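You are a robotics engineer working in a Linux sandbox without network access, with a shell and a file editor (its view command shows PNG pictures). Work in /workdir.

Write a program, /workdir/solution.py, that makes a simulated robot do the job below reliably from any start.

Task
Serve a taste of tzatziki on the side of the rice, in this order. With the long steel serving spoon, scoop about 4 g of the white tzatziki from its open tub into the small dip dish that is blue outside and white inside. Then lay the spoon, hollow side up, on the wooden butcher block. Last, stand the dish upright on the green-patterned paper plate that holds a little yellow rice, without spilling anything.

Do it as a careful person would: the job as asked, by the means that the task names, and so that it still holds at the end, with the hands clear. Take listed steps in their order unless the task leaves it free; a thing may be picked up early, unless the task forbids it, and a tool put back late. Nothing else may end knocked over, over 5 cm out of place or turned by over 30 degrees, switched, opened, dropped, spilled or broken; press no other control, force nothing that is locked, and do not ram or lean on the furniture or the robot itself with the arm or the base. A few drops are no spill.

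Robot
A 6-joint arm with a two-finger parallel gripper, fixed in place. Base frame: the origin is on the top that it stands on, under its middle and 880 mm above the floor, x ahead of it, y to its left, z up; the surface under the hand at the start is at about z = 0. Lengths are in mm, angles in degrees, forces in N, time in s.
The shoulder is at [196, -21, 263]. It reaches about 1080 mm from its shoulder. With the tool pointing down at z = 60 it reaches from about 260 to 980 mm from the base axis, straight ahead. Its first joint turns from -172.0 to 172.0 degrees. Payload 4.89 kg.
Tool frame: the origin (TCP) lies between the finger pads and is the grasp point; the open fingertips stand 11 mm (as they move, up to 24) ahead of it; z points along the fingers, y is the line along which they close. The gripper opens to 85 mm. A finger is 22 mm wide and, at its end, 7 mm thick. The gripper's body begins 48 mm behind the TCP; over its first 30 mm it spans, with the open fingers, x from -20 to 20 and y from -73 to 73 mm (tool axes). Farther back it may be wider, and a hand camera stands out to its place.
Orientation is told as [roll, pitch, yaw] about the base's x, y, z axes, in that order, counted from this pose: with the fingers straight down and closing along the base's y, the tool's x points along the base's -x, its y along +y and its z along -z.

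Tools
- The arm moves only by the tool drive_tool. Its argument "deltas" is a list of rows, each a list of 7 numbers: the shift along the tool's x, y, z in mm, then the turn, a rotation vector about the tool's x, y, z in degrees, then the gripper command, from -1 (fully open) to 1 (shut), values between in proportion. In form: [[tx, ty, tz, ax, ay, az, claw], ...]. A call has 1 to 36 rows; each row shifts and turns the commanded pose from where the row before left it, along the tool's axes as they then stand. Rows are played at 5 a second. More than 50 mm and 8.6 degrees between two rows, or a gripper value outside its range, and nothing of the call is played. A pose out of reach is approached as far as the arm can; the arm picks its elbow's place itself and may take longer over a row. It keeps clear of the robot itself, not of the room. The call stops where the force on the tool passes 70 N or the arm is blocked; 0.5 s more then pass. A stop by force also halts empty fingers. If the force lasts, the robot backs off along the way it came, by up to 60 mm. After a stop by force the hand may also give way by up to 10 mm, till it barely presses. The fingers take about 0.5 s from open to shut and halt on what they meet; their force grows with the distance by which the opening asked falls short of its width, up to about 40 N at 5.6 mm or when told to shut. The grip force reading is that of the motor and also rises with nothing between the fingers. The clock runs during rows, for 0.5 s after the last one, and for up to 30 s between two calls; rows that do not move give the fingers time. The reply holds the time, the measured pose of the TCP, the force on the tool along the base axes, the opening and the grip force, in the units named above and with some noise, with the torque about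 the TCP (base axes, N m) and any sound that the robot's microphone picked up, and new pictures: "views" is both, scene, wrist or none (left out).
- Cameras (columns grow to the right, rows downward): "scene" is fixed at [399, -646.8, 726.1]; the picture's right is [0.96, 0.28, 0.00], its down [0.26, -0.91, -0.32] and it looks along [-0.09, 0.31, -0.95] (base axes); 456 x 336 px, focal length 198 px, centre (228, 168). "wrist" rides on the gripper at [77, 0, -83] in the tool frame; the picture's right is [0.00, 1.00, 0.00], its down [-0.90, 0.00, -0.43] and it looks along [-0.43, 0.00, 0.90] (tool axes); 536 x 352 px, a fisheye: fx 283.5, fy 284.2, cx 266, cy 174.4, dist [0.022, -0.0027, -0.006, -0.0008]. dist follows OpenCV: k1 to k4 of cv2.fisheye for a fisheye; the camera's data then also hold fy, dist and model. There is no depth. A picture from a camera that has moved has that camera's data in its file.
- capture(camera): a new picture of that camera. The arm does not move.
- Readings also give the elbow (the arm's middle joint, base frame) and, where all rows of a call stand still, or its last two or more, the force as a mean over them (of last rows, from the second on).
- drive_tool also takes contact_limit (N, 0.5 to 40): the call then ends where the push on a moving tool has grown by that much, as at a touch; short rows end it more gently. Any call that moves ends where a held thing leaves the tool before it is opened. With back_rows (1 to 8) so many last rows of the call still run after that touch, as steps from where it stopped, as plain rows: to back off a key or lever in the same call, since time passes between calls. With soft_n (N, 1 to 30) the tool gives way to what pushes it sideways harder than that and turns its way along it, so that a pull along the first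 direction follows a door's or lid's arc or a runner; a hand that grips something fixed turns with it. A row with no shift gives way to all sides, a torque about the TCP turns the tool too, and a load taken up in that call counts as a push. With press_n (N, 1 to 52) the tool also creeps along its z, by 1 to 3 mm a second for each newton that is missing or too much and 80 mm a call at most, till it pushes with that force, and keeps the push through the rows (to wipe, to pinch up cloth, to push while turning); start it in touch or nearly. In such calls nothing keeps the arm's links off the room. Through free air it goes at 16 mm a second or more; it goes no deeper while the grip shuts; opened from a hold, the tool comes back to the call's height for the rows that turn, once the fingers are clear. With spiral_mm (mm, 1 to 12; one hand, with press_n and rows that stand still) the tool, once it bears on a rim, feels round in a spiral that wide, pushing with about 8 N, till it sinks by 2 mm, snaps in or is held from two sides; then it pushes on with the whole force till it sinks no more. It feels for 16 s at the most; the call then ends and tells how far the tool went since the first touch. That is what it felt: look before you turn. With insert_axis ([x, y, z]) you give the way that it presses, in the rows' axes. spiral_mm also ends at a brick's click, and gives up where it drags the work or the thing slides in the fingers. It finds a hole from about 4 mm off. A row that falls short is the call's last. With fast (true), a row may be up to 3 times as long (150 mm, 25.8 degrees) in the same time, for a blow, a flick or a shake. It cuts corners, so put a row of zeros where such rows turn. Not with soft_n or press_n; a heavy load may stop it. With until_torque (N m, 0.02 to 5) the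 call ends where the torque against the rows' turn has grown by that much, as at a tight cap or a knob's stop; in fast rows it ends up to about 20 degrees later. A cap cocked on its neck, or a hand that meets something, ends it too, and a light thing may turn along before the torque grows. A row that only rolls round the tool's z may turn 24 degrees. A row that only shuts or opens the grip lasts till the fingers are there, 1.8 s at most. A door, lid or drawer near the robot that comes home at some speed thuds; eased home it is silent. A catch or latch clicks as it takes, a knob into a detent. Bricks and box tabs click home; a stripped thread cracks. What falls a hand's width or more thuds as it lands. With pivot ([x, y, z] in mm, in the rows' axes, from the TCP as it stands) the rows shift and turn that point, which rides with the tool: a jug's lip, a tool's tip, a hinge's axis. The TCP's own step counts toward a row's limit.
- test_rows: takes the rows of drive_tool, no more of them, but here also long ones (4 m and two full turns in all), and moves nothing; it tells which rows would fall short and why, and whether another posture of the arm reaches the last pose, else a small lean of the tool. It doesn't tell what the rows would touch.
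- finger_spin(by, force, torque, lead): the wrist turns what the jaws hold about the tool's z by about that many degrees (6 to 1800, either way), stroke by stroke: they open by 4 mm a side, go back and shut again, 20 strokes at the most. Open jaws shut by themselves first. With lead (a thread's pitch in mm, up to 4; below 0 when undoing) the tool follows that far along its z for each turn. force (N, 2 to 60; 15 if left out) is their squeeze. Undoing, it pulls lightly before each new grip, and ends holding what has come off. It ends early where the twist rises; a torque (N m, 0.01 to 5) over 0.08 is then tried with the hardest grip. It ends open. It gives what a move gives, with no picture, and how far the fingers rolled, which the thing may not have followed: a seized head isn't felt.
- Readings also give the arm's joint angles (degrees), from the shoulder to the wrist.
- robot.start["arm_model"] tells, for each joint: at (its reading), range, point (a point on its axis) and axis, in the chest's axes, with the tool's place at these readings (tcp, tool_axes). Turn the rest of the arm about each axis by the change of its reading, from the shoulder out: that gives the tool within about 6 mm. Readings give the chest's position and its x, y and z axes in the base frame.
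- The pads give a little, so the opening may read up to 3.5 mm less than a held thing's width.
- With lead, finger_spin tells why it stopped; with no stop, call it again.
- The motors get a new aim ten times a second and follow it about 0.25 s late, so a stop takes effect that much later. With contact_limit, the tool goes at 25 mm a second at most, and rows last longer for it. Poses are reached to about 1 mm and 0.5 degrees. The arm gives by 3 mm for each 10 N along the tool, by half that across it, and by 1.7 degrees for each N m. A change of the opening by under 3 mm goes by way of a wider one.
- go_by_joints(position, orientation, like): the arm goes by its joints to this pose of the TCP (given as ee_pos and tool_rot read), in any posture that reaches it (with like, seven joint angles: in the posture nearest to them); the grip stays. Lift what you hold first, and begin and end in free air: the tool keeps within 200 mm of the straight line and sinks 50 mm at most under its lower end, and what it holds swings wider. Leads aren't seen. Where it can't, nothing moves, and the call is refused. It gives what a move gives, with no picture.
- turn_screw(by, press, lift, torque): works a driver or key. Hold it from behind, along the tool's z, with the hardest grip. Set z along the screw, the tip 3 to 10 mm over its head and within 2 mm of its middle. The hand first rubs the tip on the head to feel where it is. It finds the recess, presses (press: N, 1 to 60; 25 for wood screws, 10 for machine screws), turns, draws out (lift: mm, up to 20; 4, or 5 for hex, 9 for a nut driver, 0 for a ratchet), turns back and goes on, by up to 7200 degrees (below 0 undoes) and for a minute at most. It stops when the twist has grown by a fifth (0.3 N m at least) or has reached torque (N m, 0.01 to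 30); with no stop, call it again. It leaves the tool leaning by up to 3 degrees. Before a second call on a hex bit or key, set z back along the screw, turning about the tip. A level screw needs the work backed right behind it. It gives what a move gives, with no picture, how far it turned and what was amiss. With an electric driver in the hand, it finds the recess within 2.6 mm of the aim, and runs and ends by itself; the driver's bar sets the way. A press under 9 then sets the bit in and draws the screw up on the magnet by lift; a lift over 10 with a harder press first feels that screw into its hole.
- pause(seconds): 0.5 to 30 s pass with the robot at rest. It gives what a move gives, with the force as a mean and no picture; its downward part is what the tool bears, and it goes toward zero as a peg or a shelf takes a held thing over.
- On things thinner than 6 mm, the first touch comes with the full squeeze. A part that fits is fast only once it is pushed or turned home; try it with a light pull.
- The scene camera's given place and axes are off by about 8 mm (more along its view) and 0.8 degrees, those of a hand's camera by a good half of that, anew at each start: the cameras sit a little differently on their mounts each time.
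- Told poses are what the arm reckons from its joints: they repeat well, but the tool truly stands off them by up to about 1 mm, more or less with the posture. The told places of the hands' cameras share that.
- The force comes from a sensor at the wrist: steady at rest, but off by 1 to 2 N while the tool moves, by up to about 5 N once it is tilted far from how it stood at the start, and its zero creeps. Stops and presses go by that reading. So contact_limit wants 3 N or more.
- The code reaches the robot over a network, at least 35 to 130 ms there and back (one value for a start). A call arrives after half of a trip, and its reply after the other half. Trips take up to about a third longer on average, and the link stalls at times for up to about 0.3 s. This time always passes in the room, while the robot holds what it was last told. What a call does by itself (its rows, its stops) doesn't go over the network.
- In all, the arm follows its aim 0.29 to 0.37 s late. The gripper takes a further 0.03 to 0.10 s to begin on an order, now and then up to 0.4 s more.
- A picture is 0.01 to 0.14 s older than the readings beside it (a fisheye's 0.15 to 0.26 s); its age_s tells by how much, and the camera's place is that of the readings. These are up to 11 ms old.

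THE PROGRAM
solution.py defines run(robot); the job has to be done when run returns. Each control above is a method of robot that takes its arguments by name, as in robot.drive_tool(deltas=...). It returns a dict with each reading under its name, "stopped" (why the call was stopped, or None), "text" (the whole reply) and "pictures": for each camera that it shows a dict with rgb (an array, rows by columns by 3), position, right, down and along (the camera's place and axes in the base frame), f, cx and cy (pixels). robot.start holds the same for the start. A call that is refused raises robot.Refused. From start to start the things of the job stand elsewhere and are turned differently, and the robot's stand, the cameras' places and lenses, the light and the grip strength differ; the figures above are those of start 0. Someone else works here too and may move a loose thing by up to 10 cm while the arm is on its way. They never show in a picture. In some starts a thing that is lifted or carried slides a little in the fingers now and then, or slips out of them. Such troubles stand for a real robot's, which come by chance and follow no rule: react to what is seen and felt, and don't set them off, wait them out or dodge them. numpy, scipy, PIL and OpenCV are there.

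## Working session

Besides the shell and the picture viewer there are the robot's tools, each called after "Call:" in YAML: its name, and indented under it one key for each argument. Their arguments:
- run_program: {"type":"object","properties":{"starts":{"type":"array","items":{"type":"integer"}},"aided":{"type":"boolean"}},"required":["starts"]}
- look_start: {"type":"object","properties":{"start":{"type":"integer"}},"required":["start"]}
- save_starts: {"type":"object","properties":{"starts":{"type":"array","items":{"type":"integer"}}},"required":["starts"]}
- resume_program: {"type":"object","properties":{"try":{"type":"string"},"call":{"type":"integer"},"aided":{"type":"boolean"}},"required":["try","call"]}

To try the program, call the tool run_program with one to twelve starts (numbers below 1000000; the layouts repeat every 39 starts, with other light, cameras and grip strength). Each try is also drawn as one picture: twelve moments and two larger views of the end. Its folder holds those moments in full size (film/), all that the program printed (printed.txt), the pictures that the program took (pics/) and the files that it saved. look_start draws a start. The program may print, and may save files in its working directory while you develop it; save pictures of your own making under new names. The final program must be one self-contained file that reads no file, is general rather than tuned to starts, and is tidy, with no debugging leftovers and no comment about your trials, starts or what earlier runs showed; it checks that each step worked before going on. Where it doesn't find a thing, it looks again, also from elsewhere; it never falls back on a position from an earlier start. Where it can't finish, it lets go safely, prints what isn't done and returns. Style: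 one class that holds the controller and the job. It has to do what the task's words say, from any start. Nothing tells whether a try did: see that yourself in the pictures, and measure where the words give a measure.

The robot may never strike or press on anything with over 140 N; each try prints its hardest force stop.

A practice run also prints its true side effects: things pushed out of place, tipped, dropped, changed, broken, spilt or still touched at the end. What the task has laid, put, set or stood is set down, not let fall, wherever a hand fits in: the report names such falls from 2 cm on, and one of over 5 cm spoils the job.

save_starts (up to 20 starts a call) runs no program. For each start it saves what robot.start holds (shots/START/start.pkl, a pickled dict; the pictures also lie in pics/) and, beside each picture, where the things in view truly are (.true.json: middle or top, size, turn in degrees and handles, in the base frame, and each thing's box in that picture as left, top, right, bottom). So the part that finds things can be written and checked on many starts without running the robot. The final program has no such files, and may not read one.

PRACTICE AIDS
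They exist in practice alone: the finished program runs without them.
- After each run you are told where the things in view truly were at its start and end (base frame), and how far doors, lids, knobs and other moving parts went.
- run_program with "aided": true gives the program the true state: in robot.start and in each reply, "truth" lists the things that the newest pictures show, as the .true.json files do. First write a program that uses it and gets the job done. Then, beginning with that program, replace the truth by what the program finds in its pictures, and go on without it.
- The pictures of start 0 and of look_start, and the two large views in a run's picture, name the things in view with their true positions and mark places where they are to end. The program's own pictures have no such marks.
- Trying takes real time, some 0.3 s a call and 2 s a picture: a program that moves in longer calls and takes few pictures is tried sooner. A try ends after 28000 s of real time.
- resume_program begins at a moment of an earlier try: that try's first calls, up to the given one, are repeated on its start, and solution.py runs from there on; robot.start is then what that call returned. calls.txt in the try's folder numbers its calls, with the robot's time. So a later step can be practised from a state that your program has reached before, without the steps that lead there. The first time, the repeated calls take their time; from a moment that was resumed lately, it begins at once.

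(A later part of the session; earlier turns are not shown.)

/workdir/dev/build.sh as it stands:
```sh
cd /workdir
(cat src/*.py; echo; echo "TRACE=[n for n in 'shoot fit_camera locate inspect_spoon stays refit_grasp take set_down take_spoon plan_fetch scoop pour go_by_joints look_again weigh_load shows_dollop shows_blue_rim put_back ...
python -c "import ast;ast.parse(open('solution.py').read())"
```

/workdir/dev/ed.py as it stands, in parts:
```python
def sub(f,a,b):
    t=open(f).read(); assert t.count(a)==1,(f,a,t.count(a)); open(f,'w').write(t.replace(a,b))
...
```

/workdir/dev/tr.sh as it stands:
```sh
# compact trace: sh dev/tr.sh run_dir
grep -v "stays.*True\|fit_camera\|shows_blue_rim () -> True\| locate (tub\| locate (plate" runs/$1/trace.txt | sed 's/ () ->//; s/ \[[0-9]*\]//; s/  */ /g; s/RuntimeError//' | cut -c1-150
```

```bash
cd /workdir; cat src/40_plan.py src/50_job.py
```

```text
    # ---------------------------------------------------------------- ways of doing each step

    @staticmethod
    def handle_grasps(along, lean, flip):
        """Tool poses in the spoon's frame that take the handle by its edges, the fingertips just off the ground."""
        sin, cos = np.sin(np.radians(lean)), np.cos(np.radians(lean))
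        x = along - FINGER_REACH * sin + FINGER_HALF_WIDTH * cos * np.sign(sin)
        z = 2.5 + FINGER_REACH * cos + FINGER_HALF_WIDTH * np.abs(sin)
        return shift(np.column_stack([x, 0 * x, z])) @ turn(Y, -lean) @ turn(Z, 180 + flip) @ DOWN

    @staticmethod
    def rim_grasps(points, outward, lean, tilt, overlap, flip):
        """Tool poses that pinch a flaring wall at points of its rim, leaning as the wall does and tilted along it."""
        attitudes = turn(Z, outward) @ turn(Y, lean) @ turn(X, tilt) @ turn(Z, 90 + flip) @ DOWN
        return shift(points) @ attitudes @ shift(np.multiply.outer(overlap - FINGER_REACH - np.abs(tilt) / 12, Z))

    @staticmethod
    def descents(poses, height=70):
        """Runs that come down on the poses, the last stretch along the fingers."""
        near = poses @ shift(-22 * Z)
        return np.stack([shift(height * Z) @ poses @ shift(-35 * Z), near, poses], -3)

    @staticmethod
    def scoop_runs(tub, headings, tip_height):
        """Poses of the spoon: over the tub, at its mouth, dipped, just out of the paste, and levelled."""
        ahead = np.array([0, 0, 0, 0, 5]) + DIP_AHEAD
        heights = [125, 77, tip_height, 57, 92]
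        pitches = [CARRY_PITCH, DIP_PITCH, DIP_PITCH, DIP_PITCH, CARRY_PITCH]
        run = shift(np.column_stack([ahead, 0 * ahead, heights])) @ turn(Y, pitches) @ shift(-SPOON_TIP)
        return shift(tub) @ turn(Z, headings)[..., None, :, :] @ run

    @staticmethod
    def pour_runs(dish, headings, sides):
        """Poses of the spoon from over the dish until it hangs in it, tipped toward a side (0 is over its tip)."""
        down = heading(sides) * [BOWL_HALF_LENGTH, BOWL_HALF_WIDTH, 0]
        lips = BOWL_MIDDLE + down / length(down)[..., None] * [BOWL_HALF_LENGTH, BOWL_HALF_WIDTH, 0]
        axes, back = heading(sides + 90), -3 * heading(sides)
        steps = [shift(12 * X + 120 * Z) @ turn(Y, 8), shift(8 * X + 66 * Z) @ turn(Y, CARRY_PITCH),
                 shift(40 * Z) @ turn(axes, 40), shift(back + 28 * Z) @ turn(axes, 60),
                 shift(back + 22 * Z) @ turn(axes, 78)]
        return np.stack([shift(dish) @ turn(Z, headings) @ step @ shift(-lips) for step in steps], -3)

    def scoop_choices(self, grasp):
        headings = np.arange(0, 360, 5.0)
        runs = self.scoop_runs(self.where["tub"], headings, 25) @ grasp
        return headings, runs, self.strain(runs, self.carried(grasp, SPOON[:3]))

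    def pour_choices(self, grasp):
        headings, sides = combinations(np.arange(0, 360, 10), [0, -20, 20, -35, 35, -50, 50, -62, 62])
        runs = self.pour_runs(self.where["dish"], headings, sides) @ grasp
        return (headings, sides), runs, self.strain(runs, self.carried(grasp, SPOON[:3])) + 0.3 * np.abs(sides)

    @staticmethod
    def resting_places(free, level):
        """Poses of the spoon on the free cells of the map, and how much room each leaves round it."""
        margins = ndimage.distance_transform_edt(free, sampling=MAP_CELL) - MAP_CELL / 2
        spots = MAP_CELLS[::3, ::3][margins[::3, ::3] > 30] + level * Z
        spoons = (shift(spots)[:, None] @ turn(Z, np.arange(0, 360, 15))).reshape(-1, 4, 4)
        cells = (place(spoons, SPOON[:, :3]) - MAP_CELLS[0, 0])[..., :2] / MAP_CELL
        margin = (ndimage.map_coordinates(margins, np.moveaxis(cells, -1, 0), order=1) - [8, 8, 8, 8, 26, 22]).min(-1)
        return spoons[margin > 8], margin[margin > 8]

    def block_places(self):
        """Places for the spoon on the bare part of the block, and their cost for lying near an edge or a thing."""
        places, margin = self.resting_places(self.free_wood, BLOCK_TOP)
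        return places, np.maximum(0, 70 - margin)

    def lay_choices(self, grasp):
        places, cost = self.block_places()
        runs = self.descents(places @ grasp)
        return places, runs, cost + self.strain(runs, HAND[2:])

    def working_grasps(self):
        """Grasps that keep the spoon's tip in view, and what it costs to scoop, pour and lay it down with each."""
        along, lean = np.transpose([(-30, 60), (-30, 52), (-12, 60), (-12, 52), (-12, 44), (0, 44), (12, 36)])
        grasps = self.handle_grasps(along, lean, 0)
        uses = self.scoop_choices, self.pour_choices, self.lay_choices
        cost = [sum(choices(grasp)[-1].min(initial=np.inf) for choices in uses) for grasp in grasps]
        return grasps, np.array(cost) + np.abs(lean - 52) + np.abs(along + 12)

    def fetching_grasps(self):
        """Grasps that serve to move the spoon to a better place, how wide to open for each, and their cost."""
        along, lean, flip = combinations([-50, -25, -5, 15, 30], np.arange(-45, 46, 15), [0, 180])
        around, flare, side = combinations([-120, -100, -80, -55, -25, 0, 25, 55, 80, 100, 120], [42, 52], [0, 180])
        rim = BOWL_MIDDLE + heading(around) * [BOWL_HALF_LENGTH, BOWL_HALF_WIDTH, 0]
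        outward = bearing(heading(around) / [BOWL_HALF_LENGTH, BOWL_HALF_WIDTH, 1])
        pinches = self.rim_grasps(rim, outward, flare, 0, 9, side)
        grasps = np.concatenate([self.handle_grasps(along, lean, flip), pinches])
        widths = np.concatenate([np.full(len(along), 28.0), np.full(len(around), 12.0)])
        rim_cost = 60 + 0.3 * np.abs(np.abs(around) - 90) + 6 * (flare - 42)
        return grasps, widths, np.concatenate([0.6 * np.abs(along + 5), rim_cost])

    def table_cells(self):
        """Bare cells of the map that lie between places where things have stood, and so on the table too."""
        lain = place(np.array(self.lain), SPOON[:, :3])
        corners = np.vstack([MAP_CELLS[self.block], *lain, *self.where.values(), np.zeros(3)])
        hull = cv2.convexHull(((corners - MAP_CELLS[0, 0])[:, 1::-1] / MAP_CELL).round().astype(np.int32))
        table = ndimage.binary_dilation(cv2.fillPoly(np.zeros(MAP_SHAPE, np.uint8), [hull], 1), iterations=2)
        return table & ~ndimage.binary_opening(self.relief > 0, np.ones((2, 2)))

    def better_places(self):
        """Places on the table near the spoon's own, and what it costs to take it from each for scooping."""
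        places, margin = self.resting_places(self.table_cells(), 0.0)
        cost = 0.1 * length(places[:, :3, 3] - self.spoon[:3, 3]) + np.maximum(0, 45 - margin)
        cost += 0.15 * np.abs(wrap(bearing(places[:, :3, 0]) - bearing(self.spoon[:3, 0])))
        near = np.argsort(cost)[:3000]
        taking = [extra + self.strain(self.descents(places[near] @ grasp), HAND[2:] + [0, 0, 0, 10])
                  for grasp, extra in zip(*self.working_grasps())]
        return places[near], cost[near] + np.min(taking, axis=0)

    def plan_fetch(self, places, later):
        """Grasp, opening and new place for moving the spoon to one of these places, each with its cost."""
        grasps, widths, cost = self.fetching_grasps()
        grasps = shift((widths > 20)[:, None] * 20 * abs(self.spoon[2, 1]) * Z) @ grasps
        cost = cost + self.strain(self.descents(self.spoon @ grasps), HAND[2:])
        best = (np.inf,)
        for k in np.argsort(cost)[:20]:
            total = cost[k] + later + self.strain(self.descents(places @ grasps[k]), HAND[2:])
            total += 0.1 * np.nan_to_num(np.abs(joints(places @ grasps[k]) - joints(self.spoon @ grasps[k]))).max(-1)
            if total.min(initial=np.inf) < best[0]:
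                best = (total.min(), grasps[k], widths[k], places[total.argmin()])
        if len(best) == 1:
            raise RuntimeError("the spoon lies out of reach")
        return best[1:]

    def dish_grasps(self, rice):
        """Pinches of the dish's rim, also askew for tight spots, and what it costs to stand it down with each."""
        radius, top = RIMS["dish"]
        lean, tilt, flip = combinations([-10, 0, 9], [-36, -18, 0, 18, 36], [0, 180])
        pinches = self.rim_grasps((radius - 1.5) * X + top * Z, 0, DISH_FLARE + lean, tilt, 13.5, flip)
        cost = [self.stand_choices(pinch, rice)[-1].min() for pinch in pinches] + 2.5 * np.abs(lean) + 0.04 * tilt ** 2
        sides = turn(Z, np.arange(0, 360, 10))
        return (sides[:, None] @ pinches).reshape(-1, 4, 4), np.tile(cost, len(sides))

    def stand_choices(self, grasp, rice):
        """Ways to stand the dish on the plate's floor, well beside the rice and with the fingers clear of both."""
        plate = self.where["plate"]
        offset, direction, yaw = combinations([22, 30, 38], np.arange(0, 360, 15), np.arange(0, 360, 15))
        spots = plate + offset[:, None] * heading(direction) + (PLATE_FLOOR - BLOCK_TOP) * Z
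        places = shift(spots) @ turn(Z, yaw)
        poses = places @ grasp
        runs = self.descents(poses, 60)
        fingers = place(poses, np.array([[0, -16, 20], [0, 16, 20]]))
        cost = self.strain(runs, HAND[2:])
        cost += 4 * np.maximum(0, 52 - length(spots[:, None, :2] - rice[:, :2]).min(-1, initial=99))
        cost += 2 * np.maximum(0, 20 - length(fingers[..., None, :2] - rice[:, :2]).min((-1, -2), initial=99))
        cost += 2 * np.maximum(0, length(fingers[..., :2] - plate[:2]).max(-1) - 72)
        return places, runs, cost

    # ---------------------------------------------------------------- finding the things

    def survey(self):
        """Look over the table, calibrate the camera on the block, and map what stands where."""
        side = 1 if bearing(self.pose[:3, 3] - SHOULDER) < 0 else -1
        self.shots = []
        for angle in (-62, 0, 62):
            self.look_from_above(side * angle, 490, 15)
        for angle in (31, -31, 100, -85):
            if self.map_block():
                break
            self.look_from_above(angle, 700)
        if not self.map_block():
            raise RuntimeError("the butcher block is not to be seen")
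        toward = bearing(MAP_CELLS[self.block].mean(0) - SHOULDER)
        for angle in (36, 0, -36):
            self.look_from_above(toward + side * angle, 760)
        self.map_block()
        middle = MAP_CELLS.reshape(-1, 3)[ndimage.distance_transform_edt(self.free_wood).argmax()] + BLOCK_TOP * Z
        close = []
        for yaw, distance in ((-100, 290), (-35, 230), (35, 300), (100, 250)):
            wanted = bearing(middle - SHOULDER) + yaw
            close.append(self.look_at(middle, distance, close[-2:], lambda yaws: np.abs(wrap(yaws - wanted))))
        if not self.fit_camera(close, middle):
            raise RuntimeError("the block's grain is not to be made out")
        self.shots += close
        self.map_block()
        self.map_heights()
        self.map_room()

    def look_again(self, attempt):
        """Add wide pictures from new places, for a thing that has not been found."""
        toward = bearing(MAP_CELLS[self.block].mean(0) - SHOULDER)
        first = len(self.shots)
        for angle in np.array([-60, -20, 20, 60]) + 13 * (attempt % 3 - 1):
            self.look_from_above(toward + angle, *((740, 0) if attempt % 2 else (520, 15)))
        return self.shots[first:]

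    def locate(self, name):
        """Find the tub, the dish or the plate, make sure of it from two sides, and return those pictures."""
        radius, top = RIMS[name]
        wide, guess, skip = self.shots, self.where.get(name), []
        for attempt in range(6):
            if guess is None:
                on_block = name == "plate" or (name == "dish" and attempt % 3 == 2)
                around = MAP_CELLS[self.block].mean(0) + on_block * BLOCK_TOP * Z
                guess = self.find_rim(name, wide, around, 800, 3.0, skip)[0]
            shots, middle = [], guess
            for _ in range(2):
                shots.append(self.look_at(middle + top * Z, 200 + radius, shots))
                middle, score = self.find_rim(name, shots[-1:], middle, 130, 1.5)
            middle, score = self.find_rim(name, shots, middle, 20, 1.5)
            if score > 0.47 and (name != "dish" or any(self.shows_blue_rim(shot, middle) for shot in shots)):
                self.where[name] = self.fit_rim(name, shots, middle)
                self.dbg = (self.where[name], score)
                return shots
            skip.append(guess)
            guess = None
            if attempt % 2 == 0:
                wide = self.look_again(attempt // 2)
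        raise LookupError(f"the {name} is not to be found")

    def inspect_spoon(self, pose):
        """Look for the spoon near a pose from two sides, and closer when in doubt; tell whether it lies there."""
        levels = np.unique(self.on_block(plane(pose[:3, 3], 120, 40, 0))) * BLOCK_TOP
        shots = []
        for distance in (300, 300, 235, 235):
            along, shots = bearing(pose[:3, 0]), shots[-1:]
            shots.append(self.look_at(pose[:3, 3] + 12 * Z, distance, shots,
                                      lambda yaws: 15 * heading(yaws - along)[:, 0] ** 2))
            pose, likeness = max((self.find_spoon(shots, pose[:3, 3], 130, 3.0, level) for level in levels),
                                 key=lambda entry: entry[1])
            if len(shots) == 2 and not 0.22 < likeness < 0.33:
                break
        self.dbg = (pose, likeness, roll_of(pose))
        if likeness > 0.29:
            self.spoon = pose
            self.lain.append(pose)
            self.shots += shots
        return likeness > 0.29

    def locate_spoon(self):
        """Find the lying spoon, where it was last known to be or else anywhere on the table or the block."""
        wide, guess, skip = self.shots, self.spoon, []
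        for attempt in range(8):
            if guess is None:
                reach, level = (350, BLOCK_TOP) if attempt % 4 == 3 else (850, 0.0)
                guess = self.find_spoon(wide, MAP_CELLS[self.block].mean(0), reach, 5.0, level, skip)[0]
                skip.append(guess[:3, 3])
            if self.inspect_spoon(guess):
                return
            guess = None
            if attempt % 2 == 0:
                wide = self.look_again(attempt // 2)
        raise LookupError("the spoon is not to be found")

    def stays(self, name, shot):
        """Whether a picture shows the thing still where it was found."""
        leeway = 6 + 0.5 * self.mishaps
        if name == "spoon":
            pose, edges = self.fit_spoon([shot], self.spoon)
            moved = length((place(np.linalg.inv(self.spoon) @ pose, BOWL_MIDDLE[None])[0] - BOWL_MIDDLE) * [0.5, 1, 1])
            self.dbg = (edges, moved)
            return edges > 0.24 and moved < leeway
        middle, score = self.find_rim(name, [shot], self.where[name], 14, 1.5)
        self.dbg = (score, length(middle - self.where[name]))
        return score > 0.25 and length(middle - self.where[name]) < leeway

    def watch(self, name):
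        """Picture taken with a thing in hand over another; if that one is not in place, free the hand and find it."""
        shot = self.shoot()
        if self.held == "spoon":
            self.refit_grasp(shot)
        if not self.stays(name, shot):
            self.rise(50)
            self.put_back()
            self.set_claw(OPEN)
            self.shots += self.locate(name)
            raise RuntimeError(f"the {name} is not where it was seen")
        return shot

    def remap(self):
        """Carve the map anew and take the things of the job out of it, since their places are known."""
        self.map_heights()
        for name, middle in self.where.items():
            self.erase(middle[None], RIMS[name][0] + 12)
        self.erase(place(self.spoon, np.linspace(-130, 130, 14)[:, None] * X), 48)
        self.map_room()

    # ---------------------------------------------------------------- taking and setting down

    def take(self, name, run, width):
        """From the start of a run, come down on a thing while it stays in place, grip it and lift it."""
        self.set_claw(1 - 2 * width / 85)
        for step, pose in enumerate(run):
            blocked = step and self.follow(pose, 25, touch=7) and length(self.pose[:3, 3] - run[-1, :3, 3]) > 5
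            if blocked:
                self.bumps.append(run[-1])
            if blocked or not self.stays(name, self.shoot()):
                self.follow(run[max(step - 1, 0)::-1], 50)
                raise RuntimeError(f"the {name} is " + ("hemmed in" if blocked else "not where it was seen"))
        self.set_claw(SHUT)
        self.held = name
        self.fit_for_work = self.troubled = False
        self.seat = self.grasp = np.linalg.inv(self.spoon if name == "spoon" else shift(self.where[name])) @ self.pose
        self.check_hold()
        self.follow(shift(20 * Z) @ self.pose, 30)

    def set_down(self, goal):
        """Lower the held thing until it rests at a pose, and let go."""
        self.follow(shift(25 * Z) @ goal @ self.seat, 50)
        self.follow(shift(-2.5 * Z) @ goal @ self.seat, 15, touch=10 if self.held == "spoon" else 5)
        if self.pose[2, 3] > (goal @ self.seat)[2, 3] + (25 if self.held == "spoon" or self.troubled else 12):
            raise RuntimeError(f"something is in the way of the {self.held}")
        self.note_resting(goal)
        self.release()

    def release(self):
        """Open the fingers a little and draw the hand back."""
        width = self.reading["width"]
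        self.set_claw(1 - 2 * min(width + (20 if width > 6.5 else 12), 85) / 85)
        self.follow(self.pose @ shift(-26 * Z), 40)
        self.rise(60)

    def put_back(self):
        """Set the held thing down where it was taken."""
        goal = self.spoon if self.held == "spoon" else shift(self.where["dish"])
        self.map_room(self.held)
        self.go_to(self.descents(goal @ self.seat))
        self.set_down(goal)

    def move_spoon(self, places, cost):
        """Take the lying spoon in any way that serves, and set it down at the best of these places."""
        grasp, width, goal = self.plan_fetch(places, cost)
        run = self.descents(self.spoon @ grasp)
        self.go_to(run)
        self.take("spoon", run, width)
        self.go_to(np.stack([shift(30 * Z) @ goal, goal]) @ self.seat)
        self.set_down(goal)

    def take_spoon(self):
        """Get the spoon into the hand, held for scooping; move it first if it lies badly for that."""
        for _ in range(4):
            self.locate_spoon()
            self.remap()
            grasps, cost = self.working_grasps()
            runs = self.descents(self.spoon @ turn(X, -roll_of(self.spoon)) @ grasps)
            direct = cost + self.strain(runs, HAND[2:])
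            if direct.min() < cost.min() + 60 and abs(roll_of(self.spoon)) < 8:
                self.take("spoon", runs[self.approach(runs, direct)], 30)
                self.fit_for_work = True
                self.rise(40)
                return
            self.move_spoon(*self.better_places())
        raise RuntimeError("the spoon could not be taken")

    def strayed(self, grasp):
        """How far the held spoon's tip has moved in the hand since it sat in this grasp."""
        return length(place(grasp @ np.linalg.inv(self.grasp), SPOON_TIP[None])[0] - SPOON_TIP)

    def spoon_sits_well(self):
        """Whether the spoon is held for scooping and still sits much as it was taken."""
        rolled = abs(roll_of(self.seat @ np.linalg.inv(self.grasp)))
        return self.fit_for_work and self.reading["width"] > 7 and rolled < 14 and self.strayed(self.seat) < 32

    # ---------------------------------------------------------------- the three steps

    def scoop(self, wanted):
        """Dip the spoon, deeper or less deep each time, until it holds about that many grams or has slid too far."""
        self.map_room("tub")
        headings, runs, cost = self.scoop_choices(self.grasp)
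        best = self.approach(runs, cost)
        self.follow(runs[best, -1], 60)
        self.watch("tub")
        for _ in range(9):
            run = self.scoop_runs(self.where["tub"], headings[best], self.tip_height)
            self.follow(run[1] @ self.grasp, 60)
            self.refit_grasp(self.shoot())
            grasp = self.grasp
            if not self.spoon_sits_well() or slack(run[1:] @ grasp) < -1:
                self.follow(run[-1] @ grasp, 50)
                return
            self.dips += 1
            self.follow(run[1:3] @ grasp, 40)
            self.follow(run[3:] @ grasp, 50)
            self.wait(2)
            load = self.weigh_load(self.watch("tub"))
            excess = load - wanted
            if load and abs(excess) < min(0.65 + 0.1 * self.dips, 1.2):
                self.load = load
                return
            if excess < 0 or self.strayed(grasp) < 5:
                change = np.clip(excess * (0.6 if excess > 0 else 2.2), -4, 3)
                self.tip_height = np.clip(self.tip_height + change, 15, 45)
        self.tip_height = DIP_HEIGHT - 4
        raise RuntimeError("the spoon did not take up the right amount")

    def pour(self):
        """Carry the spoon to the dish and tip it until it is empty."""
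        self.map_room()
        (headings, sides), runs, cost = self.pour_choices(self.grasp)
        best = self.approach(runs, cost)
        run = self.pour_runs(self.where["dish"], headings[best], sides[best])
        self.refit_grasp(self.shoot())
        self.follow(run[1] @ self.grasp, 50, 25)
        if not self.weigh_load(self.watch("dish")):
            self.load = 0.0
            self.rise(50)
            return
        load = self.load
        self.served, self.load, self.pours = self.served + load, 0.0, self.pours + 1
        for _ in range(2):
            self.follow(run[2:] @ self.grasp, 45, 25)
            self.wait(3)
            self.follow(run[3::-1] @ self.grasp, 70, 35)
            shot = self.shoot()
            self.refit_grasp(shot)
            if not 1 < self.weigh_load(shot) < load + 1:
                break
        self.dbg = (headings[best], sides[best])

    def dose(self):
        """Spoon the helping into the dish, taking the spoon anew whenever it has slid too far in the fingers."""
        for _ in range(20):
            if self.served >= ENOUGH:
                return
            if not self.held:
                self.take_spoon()
            elif self.load:
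                self.pour()
            elif self.spoon_sits_well():
                self.scoop(HELPING - self.served)
            else:
                self.put_back()
        raise RuntimeError("the spoon keeps sliding in the fingers")

    def lay_spoon(self):
        """Lay the spoon on the bare part of the block and see that it lies there."""
        if self.held:
            self.map_room()
            places, runs, cost = self.lay_choices(self.seat)
            self.set_down(places[self.approach(runs, cost)])
        else:
            self.locate_spoon()
            self.remap()
            self.move_spoon(*self.block_places())
        self.set_claw(OPEN)
        self.locate_spoon()
        if not level_of(self.spoon):
            raise RuntimeError("the spoon is not on the block")

    def take_dish(self, rice):
        """Pinch the dish's rim, on a side from which it can also be stood on the plate."""
        if not any(self.shows_dollop(shot) for shot in self.locate("dish")) and self.pours < 2:
            self.served = 0.0
            raise RuntimeError("the dish is empty")
        self.map_room("dish")
        grasps, cost = self.dish_grasps(rice)
        runs = self.descents(shift(self.where["dish"]) @ grasps)
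        self.take("dish", runs[self.approach(runs, cost + self.strain(runs, HAND))], 20)

    def stand_dish(self):
        """Stand the dish on the plate beside the rice and see that it stands there."""
        if self.held or length(self.where["dish"] - self.where["plate"]) > 60:
            rice = self.find_rice(self.locate("plate"), self.where["plate"])
            if not self.held:
                self.take_dish(rice)
            places, runs, cost = self.stand_choices(self.grasp, rice)
            best = self.approach(runs, cost)
            self.watch("plate")
            self.set_down(places[best])
        middle = self.where["dish"]
        if not (self.shows_blue_rim(self.shoot(), middle) or self.shows_blue_rim(self.look_at(middle, 260), middle)):
            self.locate("dish")
            raise RuntimeError("the dish is not where it was stood")

    def find_things(self):
        """Find the round things of the job, and the paper bowl whose rim juts out over the block's edge."""
        self.survey()
        bowl, score = self.find_rim("paper bowl", self.shots, MAP_CELLS[self.block].mean(0) + BLOCK_TOP * Z, 450, 3.0)
        self.dbg = (bowl, score)
        if score > 0.3:
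            self.where["paper bowl"] = bowl
            self.map_room()
        for name in ("tub", "dish", "plate"):
            self.shots += self.locate(name)

    def recover(self):
        """After a mishap, get the hand up into free air; after the second with one hold, put the thing back."""
        if not self.held:
            self.set_claw(0.4)
        self.rise(60)
        if self.held and self.troubled:
            self.put_back()
        self.troubled = True
        if not self.held:
            self.set_claw(OPEN)

    def let_go(self):
        """Put back what is in the hand, or else lower it onto what is under it."""
        if self.held and not self.attempt(self.put_back) and self.held:
            self.follow(shift(-self.pose[2, 3] * Z) @ self.pose, 25, touch=5)
            self.held = None
            self.release()

    def attempt(self, step):
        """Run a step and tell whether it went through."""
        try:
            step()
        except (RuntimeError, ValueError, self.robot.Refused) as trouble:
            print(f"Trouble: {trouble}.")
            return False
        return True

    def serve(self):
        steps = [("finding the things", self.find_things), ("spooning the tzatziki into the dish", self.dose),
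                 ("laying the spoon on the block", self.lay_spoon), ("standing the dish on the plate", self.stand_dish)]
        done = 0
        try:
            while done < len(steps) and self.mishaps < 12:
                if self.attempt(steps[done][1]):
                    done += 1
                else:
                    self.mishaps += 1
                    self.attempt(self.recover)
                    done = done if self.served >= ENOUGH else min(done, 1)
        except LookupError as trouble:
            print(f"Trouble: {trouble}.")
        if done < len(steps):
            self.attempt(self.let_go)
            print("Not done: " + "; ".join(what for what, _ in steps[done:]) + ".")


def run(robot):
    TzatzikiServer(robot).serve()
```

```bash
cd /workdir; cat dev/trace.py; cat dev/ed.py; cat dev/off.py; ls runs | tail -30
```

```text
# ---- development only
import functools, pickle, time as _time, traceback
CAP=globals().get('CAP',950); LOG=[]; _depth=[]; _T0=_time.time()
def _short(v):
    if isinstance(v,np.ndarray):
        if v.shape==(4,4): return '<%.0f %.0f %.0f|%.0f>'%(*v[:3,3],bearing(v[:3,0]))
        return str(np.round(v,1).tolist()) if v.size<=12 else ''
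    if isinstance(v,(tuple,list)): return '('+','.join(_short(x) for x in v[:4])+')'
    if isinstance(v,(float,np.floating)): return '%.2f'%v
    return '' if isinstance(v,dict) or v is None else str(v)
def _wrap(name):
    f=getattr(TzatzikiServer,name)
    @functools.wraps(f)
    def g(self,*a,**k):
        if self.reading['t']>CAP: raise SystemError('dev time cap')
        _depth.append(name); self.dbg=None
        try:
            r=f(self,*a,**k)
        except Exception as e:
            print(self.reading['t'],name,'!!',repr(e)[:150],file=_out,flush=True); raise
        finally: _depth.pop()
        if name=='shoot': LOG.append(dict(tag='/'.join(_depth),t=self.reading['t'],shot={**r,'rgb':r['rgb'].astype(np.uint8)},tool=self.pose,grasp=self.grasp.copy(),where=dict(self.where),spoon=self.spoon,held=self.held,seat=self.seat,truth=getattr(self,'truth',None)))
        else: print(self.reading['t'],'[%d]'%(_time.time()-_T0),' '*len(_depth)+name,_short([x for x in a if isinstance(x,(str,int,float))]),'->',_short(r),_short(self.dbg) if name!='fit_camera' else _short(self.dbg.x),'w',self.reading['width'],(self.reading['stopped'] or '')[:50],file=_out,flush=True)
        self.dbg=None
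        return r
    setattr(TzatzikiServer,name,g)
for _n in TRACE: _wrap(_n)
def restore(s,r,t):
    d=pickle.load(open('/workdir/runs/%s/log.pkl'%r,'rb')); s.camera_fix=d['fix']
    for e in d['log']: e['shot']['rgb']=e['shot']['rgb'].astype(np.float32); e['shot']['pose']=e['shot']['told']@d['fix']; e['shot'].setdefault('hidden',[])
    s.shots=[e['shot'] for e in d['log'] if e['t']<=t and not e['held'] and not e['tag'].endswith('take')]
    e=[e for e in d['log'] if e['t']>t+.2][0]
    s.where,s.spoon,s.grasp,s.held=e['where'],e['spoon'],e['grasp'],e['held']; s.seat=e.get('seat',s.grasp); s.claw=SHUT if s.held else OPEN
    s.lain=[x['spoon'] for x in d['log'] if x['t']<=t+.2 and x['spoon'] is not None]+[s.spoon]
    s.map_block(); s.remap()
def run(robot):
    global _out
    _out=open('trace.txt','w'); s=TzatzikiServer(robot)
    try:
        if 'RESUME' in globals(): restore(s,*RESUME); job(s)
        else: s.serve()
    except Exception: print(traceback.format_exc()[-700:])
    finally:
        pickle.dump(dict(log=LOG,heights=getattr(s,'heights',None),fix=s.camera_fix),open('log.pkl','wb')); _out.close()
def sub(f,a,b):
    t=open(f).read(); assert t.count(a)==1,(f,a,t.count(a)); open(f,'w').write(t.replace(a,b))
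H,M,S,F,P,J=['/workdir/src/'+n for n in '00_head.py 10_move.py 20_see.py 30_find.py 40_plan.py 50_job.py'.split()]
import sys,glob,pickle,types,time,numpy as np,cv2
sys.path.insert(0,'/workdir/dev'); from show import tile
np.set_printoptions(suppress=True,linewidth=220,precision=2)
exec(''.join(open(f).read() for f in sorted(glob.glob('/workdir/src/*.py'))))
def load(f,cal=True):
    d=pickle.load(open(f,'rb'))
    for k in('survey','cal','spoon','tub','dish','plate'):
        for x in d[k]: x['rgb']=x['rgb'].astype(np.float32); x['hidden']=[]
    s=TzatzikiServer(types.SimpleNamespace(start=d['start'])); s.shots=list(d['survey'])
    blk=d['truth']['butcher block']; c=np.array(blk['centre'])+30*Z+place(turn(Z,blk['yaw']),np.array([[120,-130,0.]]))[0]
    if cal:
        s.fit_camera(d['cal'],c)
        for k in('spoon','tub','dish','plate'):
            for x in d[k]: x['pose']=x['told']@s.camera_fix
    return s,d
FILES=sorted(glob.glob('/workdir/runs/02[56]_start*/data.pkl'))
def nm(f): return f.split('_start')[1].split('/')[0]
def runlog(r):
    f=glob.glob('/workdir/runs/'+r+'*/log.pkl')[0]; d=pickle.load(open(f,'rb'))
    for e in d['log']:
        e['shot']['rgb']=e['shot']['rgb'].astype(np.float32); e['shot']['pose']=e['shot']['told']@d['fix']; e['shot'].setdefault('hidden',[])
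    s=TzatzikiServer(types.SimpleNamespace(start={})); s.camera_fix=d['fix']
    return s,d['log'],d
def sheet(L,cols=4,k=.6,crop=None):
    ims=[]
    for e in L:
        im=e['shot']['rgb'].clip(0,255).astype(np.uint8)
        if crop: im=im[crop[1]:crop[3],crop[0]:crop[2]]
        im=cv2.resize(im,None,fx=k,fy=k,interpolation=cv2.INTER_AREA if k<1 else cv2.INTER_CUBIC); cv2.putText(im,'%.0f %s'%(e['t'],e['tag'][-26:]),(2,12),0,.4,(255,255,0),1); ims.append(im)
    tile(ims,cols)
_t=open('/workdir/dev/trace.py').read(); exec(_t[_t.index('def restore'):_t.index('def run(')])
def state(r,t):
    s=TzatzikiServer(types.SimpleNamespace(start={})); restore(s,r,t); return s

def at(s,e):
    s.reading={'ee_pos':e['tool'][:3,3],'tool_rot':Rotation.from_matrix((e['tool']@DOWN)[:3,:3]).as_euler('xyz',degrees=True),'width':e['shot']['width']}
031_start41
031_start80
032_start2
032_start39
032_start42
032_start43
033_start112
033_start119
033_start42
033_start76
033_start78
033_start79
033_start82
033_start97
034_start158
034_start197
034_start2
034_start236
035_start117
035_start121
035_start132
035_start151
036_start115
036_start136
036_start140
036_start190
036_start45
036_start47
036_start51
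036_start74
```

```bash
cd /workdir; python - <<'E'
exec(open('dev/ed.py').read())
sub(J,"if score > 0.3:","if score > 0.45:")
E
sh dev/build.sh; python -m pyflakes solution.py 2>&1 | head; for s in 154 152 229 113 160 179 200 275; do echo $s $((s%39)); done
```

```text
python3.13: No module named pyflakes
154 37
152 35
229 34
113 35
160 4
179 23
200 5
275 2
```

Call:
run_program:
  starts: [154,152,229,160,179,200,275,259]

```text
start 154: the program ran to its end; ended at 912 s after 405 calls; force stops 0; side effects: none; picture: runs/037_start154/film.png
truly, at the start (base frame, mm): serving spoon middle [913.0, -656.0, 11.0], turned -155.0 degrees; tzatziki tub middle [1088.0, -110.0, 34.0], turned 177.0 degrees; dip dish middle [1105.0, 47.0, 15.0], turned -96.0 degrees; butcher block middle [549.0, -128.0, 30.0], turned 0.0 degrees; paper plate middle [580.0, -5.0, 73.0], turned 0.0 degrees; kefta kebab middle [407.0, -165.0, 106.0], turned -20.0 degrees; kefta kebab middle [400.0, -201.0, 105.0], turned -20.0 degrees; pita wedge middle [448.0, -98.0, 91.0]; kefta kebab middle [384.0, -231.0, 105.0], turned -19.0 degrees; pita wedge middle [500.0, -140.0, 91.0]; kefta kebab middle [345.0, -200.0, 93.0], turned -110.0 degrees; serving platter middle [387.0, -184.0, 73.0], turned 0.0 degrees; pita wedge middle [415.0, -63.0, 89.0]; kefta kebab middle [316.0, -173.0, 93.0], turned -110.0 degrees
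truly, at the end (base frame, mm): serving spoon middle [649.0, -241.0, 71.0], turned 45.0 degrees; tzatziki tub middle [1088.0, -110.0, 34.0], turned 178.0 degrees; dip dish middle [544.0, 11.0, 78.0], turned -20.0 degrees; butcher block middle [549.0, -128.0, 30.0], turned 0.0 degrees; paper plate middle [580.0, -4.0, 72.0], turned 0.0 degrees; pita wedge middle [500.0, -140.0, 91.0]; pita wedge middle [448.0, -98.0, 91.0]; pita wedge middle [415.0, -63.0, 89.0]; kefta kebab middle [407.0, -165.0, 106.0], turned -20.0 degrees; kefta kebab middle [400.0, -202.0, 105.0], turned -20.0 degrees; serving platter middle [387.0, -183.0, 73.0], turned 0.0 degrees; kefta kebab middle [345.0, -200.0, 93.0], turned -110.0 degrees; kefta kebab middle [385.0, -231.0, 105.0], turned -19.0 degrees; kefta kebab middle [316.0, -173.0, 93.0], turned -110.0 degrees; paper bowl middle [786.0, 79.0, 81.0], turned 0.0 degrees
Trouble: the spoon could not be taken.
Trouble: the spoon could not be taken.
Trouble: the spoon slipped out of the fingers.

start 152: the program ran to its end; ended at 251 s after 129 calls; force stops 0; side effects: none; picture: runs/037_start152/film.png
truly, at the start (base frame, mm): serving spoon middle [467.0, 258.0, 11.0], turned 5.0 degrees; tzatziki tub middle [321.0, -154.0, 34.0], turned 129.0 degrees; dip dish middle [176.0, -310.0, 15.0], turned 103.0 degrees; butcher block middle [751.0, -172.0, 30.0], turned 180.0 degrees; paper plate middle [720.0, -295.0, 73.0], turned 180.0 degrees; pita wedge middle [800.0, -160.0, 91.0]; tzatziki tub lid middle [315.0, 50.0, 5.0], turned 180.0 degrees; paper bowl middle [514.0, -379.0, 81.0], turned -180.0 degrees; pita wedge middle [852.0, -202.0, 91.0]; kefta kebab middle [900.0, -99.0, 105.0], turned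 160.0 degrees
truly, at the end (base frame, mm): serving spoon middle [652.0, -58.0, 71.0], turned -134.0 degrees; tzatziki tub middle [321.0, -154.0, 34.0], turned 129.0 degrees; dip dish middle [758.0, -308.0, 78.0], turned 72.0 degrees; butcher block middle [751.0, -173.0, 30.0], turned -180.0 degrees; paper plate middle [720.0, -296.0, 72.0], turned -180.0 degrees; pita wedge middle [885.0, -237.0, 89.0]; pita wedge middle [852.0, -202.0, 91.0]; pita wedge middle [800.0, -159.0, 91.0]; paper bowl middle [514.0, -379.0, 81.0], turned -180.0 degrees; kefta kebab middle [893.0, -135.0, 106.0], turned 160.0 degrees; kefta kebab middle [900.0, -98.0, 105.0], turned 160.0 degrees; serving platter middle [913.0, -116.0, 73.0], turned -180.0 degrees; kefta kebab middle [955.0, -100.0, 93.0], turned 70.0 degrees; kefta kebab middle [984.0, -127.0, 93.0], turned 70.0 degrees; kefta kebab middle [915.0, -69.0, 105.0], turned 161.0 degrees

start 229: the program ran to its end; ended at 371 s after 187 calls; force stops 0; side effects: none; picture: runs/037_start229/film.png
truly, at the start (base frame, mm): serving spoon middle [977.0, 532.0, 11.0], turned -179.0 degrees; tzatziki tub middle [611.0, 775.0, 34.0], turned 118.0 degrees; dip dish middle [481.0, 834.0, 15.0], turned 45.0 degrees; butcher block middle [266.0, 510.0, 30.0], turned 45.0 degrees; paper plate middle [202.0, 619.0, 73.0], turned 45.0 degrees; pita wedge middle [241.0, 466.0, 91.0]; kefta kebab middle [213.0, 353.0, 105.0], turned 25.0 degrees; kefta kebab middle [193.0, 384.0, 106.0], turned 25.0 degrees; pita wedge middle [174.0, 460.0, 91.0]; kefta kebab middle [223.0, 321.0, 105.0], turned 26.0 degrees; serving platter middle [192.0, 356.0, 73.0], turned 45.0 degrees; pita wedge middle [126.0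, 461.0, 89.0]; kefta kebab middle [173.0, 315.0, 93.0], turned -65.0 degrees; kefta kebab middle [134.0, 313.0, 93.0], turned -65.0 degrees; paper bowl middle [288.0, 824.0, 81.0], turned 45.0 degrees
truly, at the end (base frame, mm): serving spoon middle [410.0, 542.0, 71.0], turned -89.0 degrees; tzatziki tub middle [611.0, 775.0, 34.0], turned 118.0 degrees; dip dish middle [168.0, 601.0, 78.0], turned 89.0 degrees; butcher block middle [266.0, 510.0, 30.0], turned 45.0 degrees; paper plate middle [201.0, 619.0, 72.0], turned 45.0 degrees; pita wedge middle [241.0, 466.0, 91.0]; pita wedge middle [174.0, 460.0, 91.0]; pita wedge middle [126.0, 461.0, 89.0]; kefta kebab middle [193.0, 384.0, 106.0], turned 25.0 degrees; kefta kebab middle [214.0, 353.0, 105.0], turned 25.0 degrees; serving platter middle [192.0, 356.0, 73.0], turned 45.0 degrees; kefta kebab middle [173.0, 314.0, 93.0], turned -65.0 degrees; kefta kebab middle [223.0, 321.0, 105.0], turned 26.0 degrees; paper bowl middle [288.0, 824.0, 81.0], turned 45.0 degrees; kefta kebab middle [134.0, 313.0, 93.0], turned -65.0 degrees

start 160: the program ran to its end; ended at 345 s after 178 calls; force stops 0; side effects: none; picture: runs/037_start160/film.png
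truly, at the start (base frame, mm): serving spoon middle [934.0, 538.0, 11.0], turned -51.0 degrees; tzatziki tub middle [606.0, 749.0, 34.0], turned -52.0 degrees; dip dish middle [481.0, 834.0, 15.0], turned 45.0 degrees; butcher block middle [266.0, 510.0, 30.0], turned 45.0 degrees; paper plate middle [201.0, 619.0, 73.0], turned 45.0 degrees; kefta kebab middle [192.0, 384.0, 106.0], turned 25.0 degrees; kefta kebab middle [213.0, 353.0, 105.0], turned 25.0 degrees; pita wedge middle [174.0, 460.0, 91.0]; kefta kebab middle [223.0, 321.0, 105.0], turned 26.0 degrees; pita wedge middle [240.0, 466.0, 91.0]; kefta kebab middle [173.0, 315.0, 93.0], turned -65.0 degrees; pita wedge middle [126.0, 461.0, 89.0]; serving platter middle [192.0, 356.0, 73.0], turned 45.0 degrees; kefta kebab middle [134.0, 313.0, 93.0], turned -65.0 degrees
truly, at the end (base frame, mm): serving spoon middle [440.0, 538.0, 71.0], turned 105.0 degrees; tzatziki tub middle [606.0, 749.0, 34.0], turned -52.0 degrees; dip dish middle [167.0, 598.0, 78.0], turned -179.0 degrees; butcher block middle [266.0, 510.0, 30.0], turned 45.0 degrees; paper plate middle [201.0, 619.0, 72.0], turned 45.0 degrees; pita wedge middle [174.0, 460.0, 91.0]; pita wedge middle [241.0, 466.0, 91.0]; pita wedge middle [126.0, 461.0, 89.0]; paper bowl middle [288.0, 824.0, 81.0], turned 45.0 degrees; kefta kebab middle [193.0, 384.0, 106.0], turned 25.0 degrees; kefta kebab middle [214.0, 353.0, 105.0], turned 25.0 degrees; serving platter middle [192.0, 356.0, 73.0], turned 45.0 degrees; kefta kebab middle [173.0, 314.0, 93.0], turned -65.0 degrees; kefta kebab middle [223.0, 321.0, 105.0], turned 26.0 degrees; kefta kebab middle [134.0, 313.0, 93.0], turned -65.0 degrees
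Trouble: the dish slipped out of the fingers.

start 179: the program ran to its end; ended at 245 s after 129 calls; force stops 0; side effects: none; picture: runs/037_start179/film.png
truly, at the start (base frame, mm): serving spoon middle [372.0, -730.0, 11.0], turned 176.0 degrees; tzatziki tub middle [821.0, -654.0, 34.0], turned -9.0 degrees; dip dish middle [929.0, -371.0, 15.0], turned -163.0 degrees; butcher block middle [510.0, -266.0, 30.0], turned -45.0 degrees; paper plate middle [619.0, -201.0, 73.0], turned -45.0 degrees; kefta kebab middle [321.0, -223.0, 105.0], turned -64.0 degrees; kefta kebab middle [353.0, -213.0, 105.0], turned -65.0 degrees; kefta kebab middle [384.0, -192.0, 106.0], turned -65.0 degrees; pita wedge middle [466.0, -240.0, 91.0]; serving platter middle [356.0, -191.0, 73.0], turned -45.0 degrees; kefta kebab middle [315.0, -173.0, 93.0], turned -155.0 degrees
truly, at the end (base frame, mm): serving spoon middle [528.0, -420.0, 71.0], turned 0.0 degrees; tzatziki tub middle [821.0, -654.0, 34.0], turned -9.0 degrees; dip dish middle [603.0, -165.0, 78.0], turned -89.0 degrees; butcher block middle [510.0, -266.0, 30.0], turned -45.0 degrees; paper plate middle [620.0, -201.0, 72.0], turned -45.0 degrees; pita wedge middle [466.0, -240.0, 91.0]; pita wedge middle [460.0, -174.0, 91.0]; paper bowl middle [810.0, -287.0, 81.0], turned -61.0 degrees; pita wedge middle [461.0, -126.0, 89.0]; kefta kebab middle [384.0, -193.0, 106.0], turned -65.0 degrees; kefta kebab middle [353.0, -214.0, 105.0], turned -65.0 degrees; serving platter middle [356.0, -191.0, 73.0], turned -45.0 degrees; kefta kebab middle [315.0, -173.0, 93.0], turned -155.0 degrees; kefta kebab middle [321.0, -223.0, 105.0], turned -64.0 degrees; kefta kebab middle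 [313.0, -134.0, 93.0], turned -155.0 degrees; pepper shaker middle [923.0, -512.0, 44.0], turned -15.0 degrees

start 200: the program ran to its end; ended at 310 s after 153 calls; force stops 0; side effects: none; picture: runs/037_start200/film.png
truly, at the start (base frame, mm): serving spoon middle [455.0, -867.0, 11.0], turned -172.0 degrees; tzatziki tub middle [793.0, -637.0, 34.0], turned 18.0 degrees; dip dish middle [834.0, -481.0, 15.0], turned -45.0 degrees; butcher block middle [510.0, -266.0, 30.0], turned -45.0 degrees; paper plate middle [619.0, -201.0, 73.0], turned -45.0 degrees; pita wedge middle [466.0, -240.0, 91.0]; kefta kebab middle [384.0, -192.0, 106.0], turned -65.0 degrees; kefta kebab middle [353.0, -213.0, 105.0], turned -65.0 degrees; pita wedge middle [460.0, -174.0, 91.0]; kefta kebab middle [321.0, -223.0, 105.0], turned -64.0 degrees; pita wedge middle [461.0, -126.0, 89.0]; serving platter middle [356.0, -192.0, 73.0], turned -45.0 degrees; kefta kebab middle [315.0, -173.0, 93.0], turned -155.0 degrees; kefta kebab middle [313.0, -134.0, 93.0], turned -155.0 degrees; paper bowl middle [824.0, -288.0, 81.0], turned -45.0 degrees
truly, at the end (base frame, mm): serving spoon middle [532.0, -420.0, 71.0], turned 180.0 degrees; tzatziki tub middle [793.0, -637.0, 34.0], turned 18.0 degrees; dip dish middle [601.0, -171.0, 78.0], turned -2.0 degrees; butcher block middle [510.0, -266.0, 30.0], turned -45.0 degrees; paper plate middle [619.0, -201.0, 72.0], turned -45.0 degrees; pita wedge middle [466.0, -240.0, 91.0]; pita wedge middle [460.0, -174.0, 91.0]; pita wedge middle [461.0, -126.0, 89.0]; kefta kebab middle [384.0, -193.0, 106.0], turned -65.0 degrees; kefta kebab middle [353.0, -214.0, 105.0], turned -65.0 degrees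; serving platter middle [356.0, -192.0, 73.0], turned -45.0 degrees; kefta kebab middle [314.0, -173.0, 93.0], turned -155.0 degrees; kefta kebab middle [321.0, -223.0, 105.0], turned -64.0 degrees; paper bowl middle [824.0, -288.0, 81.0], turned -45.0 degrees; kefta kebab middle [313.0, -134.0, 93.0], turned -155.0 degrees

start 275: the program ran to its end; ended at 253 s after 129 calls; force stops 0; side effects: none; picture: runs/037_start275/film.png
truly, at the start (base frame, mm): serving spoon middle [582.0, 220.0, 11.0], turned 82.0 degrees; tzatziki tub middle [393.0, -134.0, 34.0], turned 83.0 degrees; dip dish middle [224.0, -381.0, 15.0], turned 30.0 degrees; butcher block middle [801.0, -222.0, 30.0], turned 180.0 degrees; paper plate middle [770.0, -345.0, 73.0], turned 180.0 degrees; pepper shaker middle [335.0, -340.0, 44.0], turned -150.0 degrees; salt shaker middle [325.0, -425.0, 44.0], turned 180.0 degrees; paper bowl middle [564.0, -429.0, 81.0], turned -180.0 degrees; tzatziki tub lid middle [365.0, 0.0, 5.0], turned 180.0 degrees; plastic fork middle [190.0, -60.0, 6.0], turned -96.0 degrees
truly, at the end (base frame, mm): serving spoon middle [677.0, -122.0, 71.0], turned 45.0 degrees; tzatziki tub middle [393.0, -134.0, 34.0], turned 83.0 degrees; dip dish middle [807.0, -357.0, 78.0], turned 24.0 degrees; butcher block middle [801.0, -222.0, 30.0], turned 180.0 degrees; paper plate middle [770.0, -346.0, 72.0], turned -180.0 degrees; pita wedge middle [902.0, -252.0, 91.0]; pita wedge middle [935.0, -287.0, 89.0]; pita wedge middle [850.0, -209.0, 91.0]; paper bowl middle [564.0, -429.0, 81.0], turned -180.0 degrees; kefta kebab middle [943.0, -185.0, 106.0], turned 160.0 degrees; kefta kebab middle [950.0, -148.0, 105.0], turned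 160.0 degrees; serving platter middle [963.0, -166.0, 73.0], turned -180.0 degrees; kefta kebab middle [1005.0, -150.0, 93.0], turned 70.0 degrees; kefta kebab middle [1034.0, -177.0, 93.0], turned 70.0 degrees; kefta kebab middle [965.0, -119.0, 105.0], turned 161.0 degrees

start 259: the program ran to its end; ended at 278 s after 141 calls; force stops 0; side effects: none; picture: runs/037_start259/film.png
truly, at the start (base frame, mm): serving spoon middle [639.0, 304.0, 11.0], turned 44.0 degrees; tzatziki tub middle [357.0, -94.0, 34.0], turned -7.0 degrees; dip dish middle [227.0, -291.0, 15.0], turned 54.0 degrees; butcher block middle [801.0, -172.0, 30.0], turned 180.0 degrees; paper plate middle [770.0, -295.0, 73.0], turned 180.0 degrees; pita wedge middle [850.0, -160.0, 91.0]; pita wedge middle [902.0, -202.0, 91.0]; kefta kebab middle [950.0, -99.0, 105.0], turned 160.0 degrees; kefta kebab middle [943.0, -135.0, 106.0], turned 160.0 degrees; paper bowl middle [564.0, -379.0, 81.0], turned -180.0 degrees; kefta kebab middle [966.0, -69.0, 105.0], turned 161.0 degrees; tzatziki tub lid middle [365.0, 50.0, 5.0], turned 180.0 degrees; serving platter middle [963.0, -116.0, 73.0], turned -180.0 degrees; pita wedge middle [935.0, -237.0, 89.0]; kefta kebab middle [1005.0, -100.0, 93.0], turned 70.0 degrees; pepper shaker middle [335.0, -290.0, 44.0], turned -150.0 degrees
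truly, at the end (base frame, mm): serving spoon middle [682.0, -59.0, 71.0], turned -135.0 degrees; tzatziki tub middle [357.0, -94.0, 34.0], turned -7.0 degrees; dip dish middle [806.0, -308.0, 78.0], turned 71.0 degrees; butcher block middle [801.0, -172.0, 30.0], turned -180.0 degrees; paper plate middle [770.0, -296.0, 72.0], turned -180.0 degrees; pita wedge middle [935.0, -236.0, 89.0]; pita wedge middle [902.0, -202.0, 91.0]; pita wedge middle [851.0, -159.0, 91.0]; paper bowl middle [564.0, -379.0, 81.0], turned -180.0 degrees; kefta kebab middle [943.0, -135.0, 106.0], turned 160.0 degrees; kefta kebab middle [950.0, -98.0, 105.0], turned 160.0 degrees; serving platter middle [963.0, -116.0, 73.0], turned -180.0 degrees; kefta kebab middle [1005.0, -100.0, 93.0], turned 70.0 degrees; kefta kebab middle [1034.0, -127.0, 93.0], turned 70.0 degrees; kefta kebab middle [965.0, -69.0, 105.0], turned 161.0 degrees
```

```bash
cd /workdir; sh dev/tr.sh 037_start154
```

```text
61.3 locate (dish) -> (,) ([1105.2, 47.1, 0.0],0.75) w 85.1 
118.7 inspect_spoon False (<1040 114 5|-32>,0.18,29.25) w 85.1 
139.8 look_again (0) -> (,,,) w 85.1 
164.5 inspect_spoon True (<911 -656 0|-155>,0.38,-4.11) w 85.1 
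164.5 plan_fetch (<85 -38 29|173>,12.00,<830 -570 0|-105>) w 85.1 
190.1 take (spoon,12.00) -> w 3.3 
202.6 set_down w 14.8 
202.6 move_spoon w 14.8 
211.0 inspect_spoon True (<835 -574 0|-108>,0.42,0.01) w 14.8 
211.0 plan_fetch (<85 -38 29|-7>,12.00,<830 -570 0|-105>) w 14.8 
241.1 take (spoon,12.00) -> w 3.3 
251.3 set_down w 14.8 
251.3 move_spoon w 14.8 
264.2 inspect_spoon True (<836 -573 0|-109>,0.41,-1.55) w 14.8 
264.2 plan_fetch (<85 -38 29|-7>,12.00,<830 -570 0|-105>) w 14.8 
296.6 take (spoon,12.00) -> w 3.3 
307.1 set_down w 14.8 
307.1 move_spoon w 14.8 
320.1 inspect_spoon True (<836 -574 0|-109>,0.42,-0.16) w 14.8 
320.1 plan_fetch (<85 -38 29|-7>,12.00,<830 -570 0|-105>) w 14.8 
352.2 take (spoon,12.00) -> w 3.3 
362.8 set_down w 14.8 
362.8 move_spoon w 14.8 
362.8 take_spoon !! ('the spoon could not be taken')
380.6 inspect_spoon True (<836 -573 0|-109>,0.42,-1.08) w 85.1 
380.6 plan_fetch (<85 -38 29|-7>,12.00,<830 -570 0|-105>) w 85.1 
415.4 take (spoon,12.00) -> w 3.3 
425.6 set_down w 14.8 
425.6 move_spoon w 14.8 
438.8 inspect_spoon True (<836 -574 0|-109>,0.41,-0.86) w 14.8 
438.8 plan_fetch (<85 -38 29|-7>,12.00,<830 -570 0|-105>) w 14.8 
470.6 take (spoon,12.00) -> w 3.3 
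481.6 set_down w 14.8 
481.6 move_spoon w 14.8 
494.1 inspect_spoon True (<835 -574 0|-109>,0.42,0.21) w 14.8 
494.1 plan_fetch (<85 -38 29|-7>,12.00,<830 -570 0|-105>) w 14.8 
523.1 take (spoon,12.00) -> w 3.3 
534.1 set_down w 14.8 
534.1 move_spoon w 14.8 
546.6 inspect_spoon True (<835 -572 0|-109>,0.43,-0.33) w 14.8 
546.6 plan_fetch (<85 -38 29|-7>,12.00,<830 -570 0|-105>) w 14.8 
576.2 take (spoon,12.00) -> w 3.3 
586.5 set_down w 14.8 
586.5 move_spoon w 14.8 
586.5 take_spoon !! ('the spoon could not be taken')
603.9 inspect_spoon True (<834 -572 0|-108>,0.43,-0.10) w 85.1 
603.9 plan_fetch (<-59 0 27|-0>,28.00,<830 -570 0|0>) w 85.1 
618.8 go_by_joints w 85.1 
630.8 take (spoon,28.00) -> w 14.4 
634.6 move_spoon !! ('the spoon slipped out of the fingers')
634.6 take_spoon !! ('the spoon slipped out of the fingers')
650.6 inspect_spoon False (<294 -685 2|62>,0.17,14.45) w 85.1 
670.9 look_again (0) -> (,,,) w 85.1 
711.9 inspect_spoon True (<665 -446 2|176>,0.34,-12.82) w 85.1 
711.9 plan_fetch (<-1 0 33|-0>,28.00,<710 -510 0|15>) w 85.1 
743.9 take (spoon,28.00) -> w 10.4 
760.4 set_down w 30.0 
760.4 move_spoon w 30.0 
768.7 inspect_spoon True (<710 -511 0|16>,0.40,-0.48) w 30.0 
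798.8 take (spoon,30) -> w 11.5 
800.4 take_spoon w 11.5 
807.2 refit_grasp ([1.2, -0.2, -0.2, 0.6, 0.0, 2.3],0.63) w 11.5 
809.5 refit_grasp ([0.2, -0.2, 0.0, 0.5, 0.1, -1.1],0.69) w 11.5 
816.9 refit_grasp ([0.5, 0.0, -0.1, 1.9, 0.2, -1.4],0.55) w 11.5 
816.9 weigh_load 3.76 (22.00,0.84) w 11.5 
816.9 scoop (4.00) -> w 11.5 
821.2 refit_grasp ([-0.1, -0.1, -0.0, 0.8, 0.3, -0.3],0.63) w 11.5 
823.4 refit_grasp ([-0.2, -0.1, -0.2, 0.1, 0.0, 0.9],0.58) w 11.5 
823.4 weigh_load 3.76 (22.00,0.84) w 11.5 
835.8 refit_grasp ([0.7, -0.0, 0.0, 1.6, -0.1, -0.1],0.61) w 11.5 
835.8 weigh_load 13.70 (35.50,0.66) w 11.5 
835.8 pour (40.00,35.00) w 11.5 
852.6 set_down w 31.1 
862.0 inspect_spoon True (<651 -239 60|46>,0.43,-0.84) w 85.1 
875.8 locate (dish) -> (,) ([1104.9, 46.7, 0.0],0.82) w 85.1 
875.8 shows_dollop True (29.50,0.74) w 85.1 
893.3 take (dish,20) -> w 5.2 
911.8 set_down w 16.6 
```

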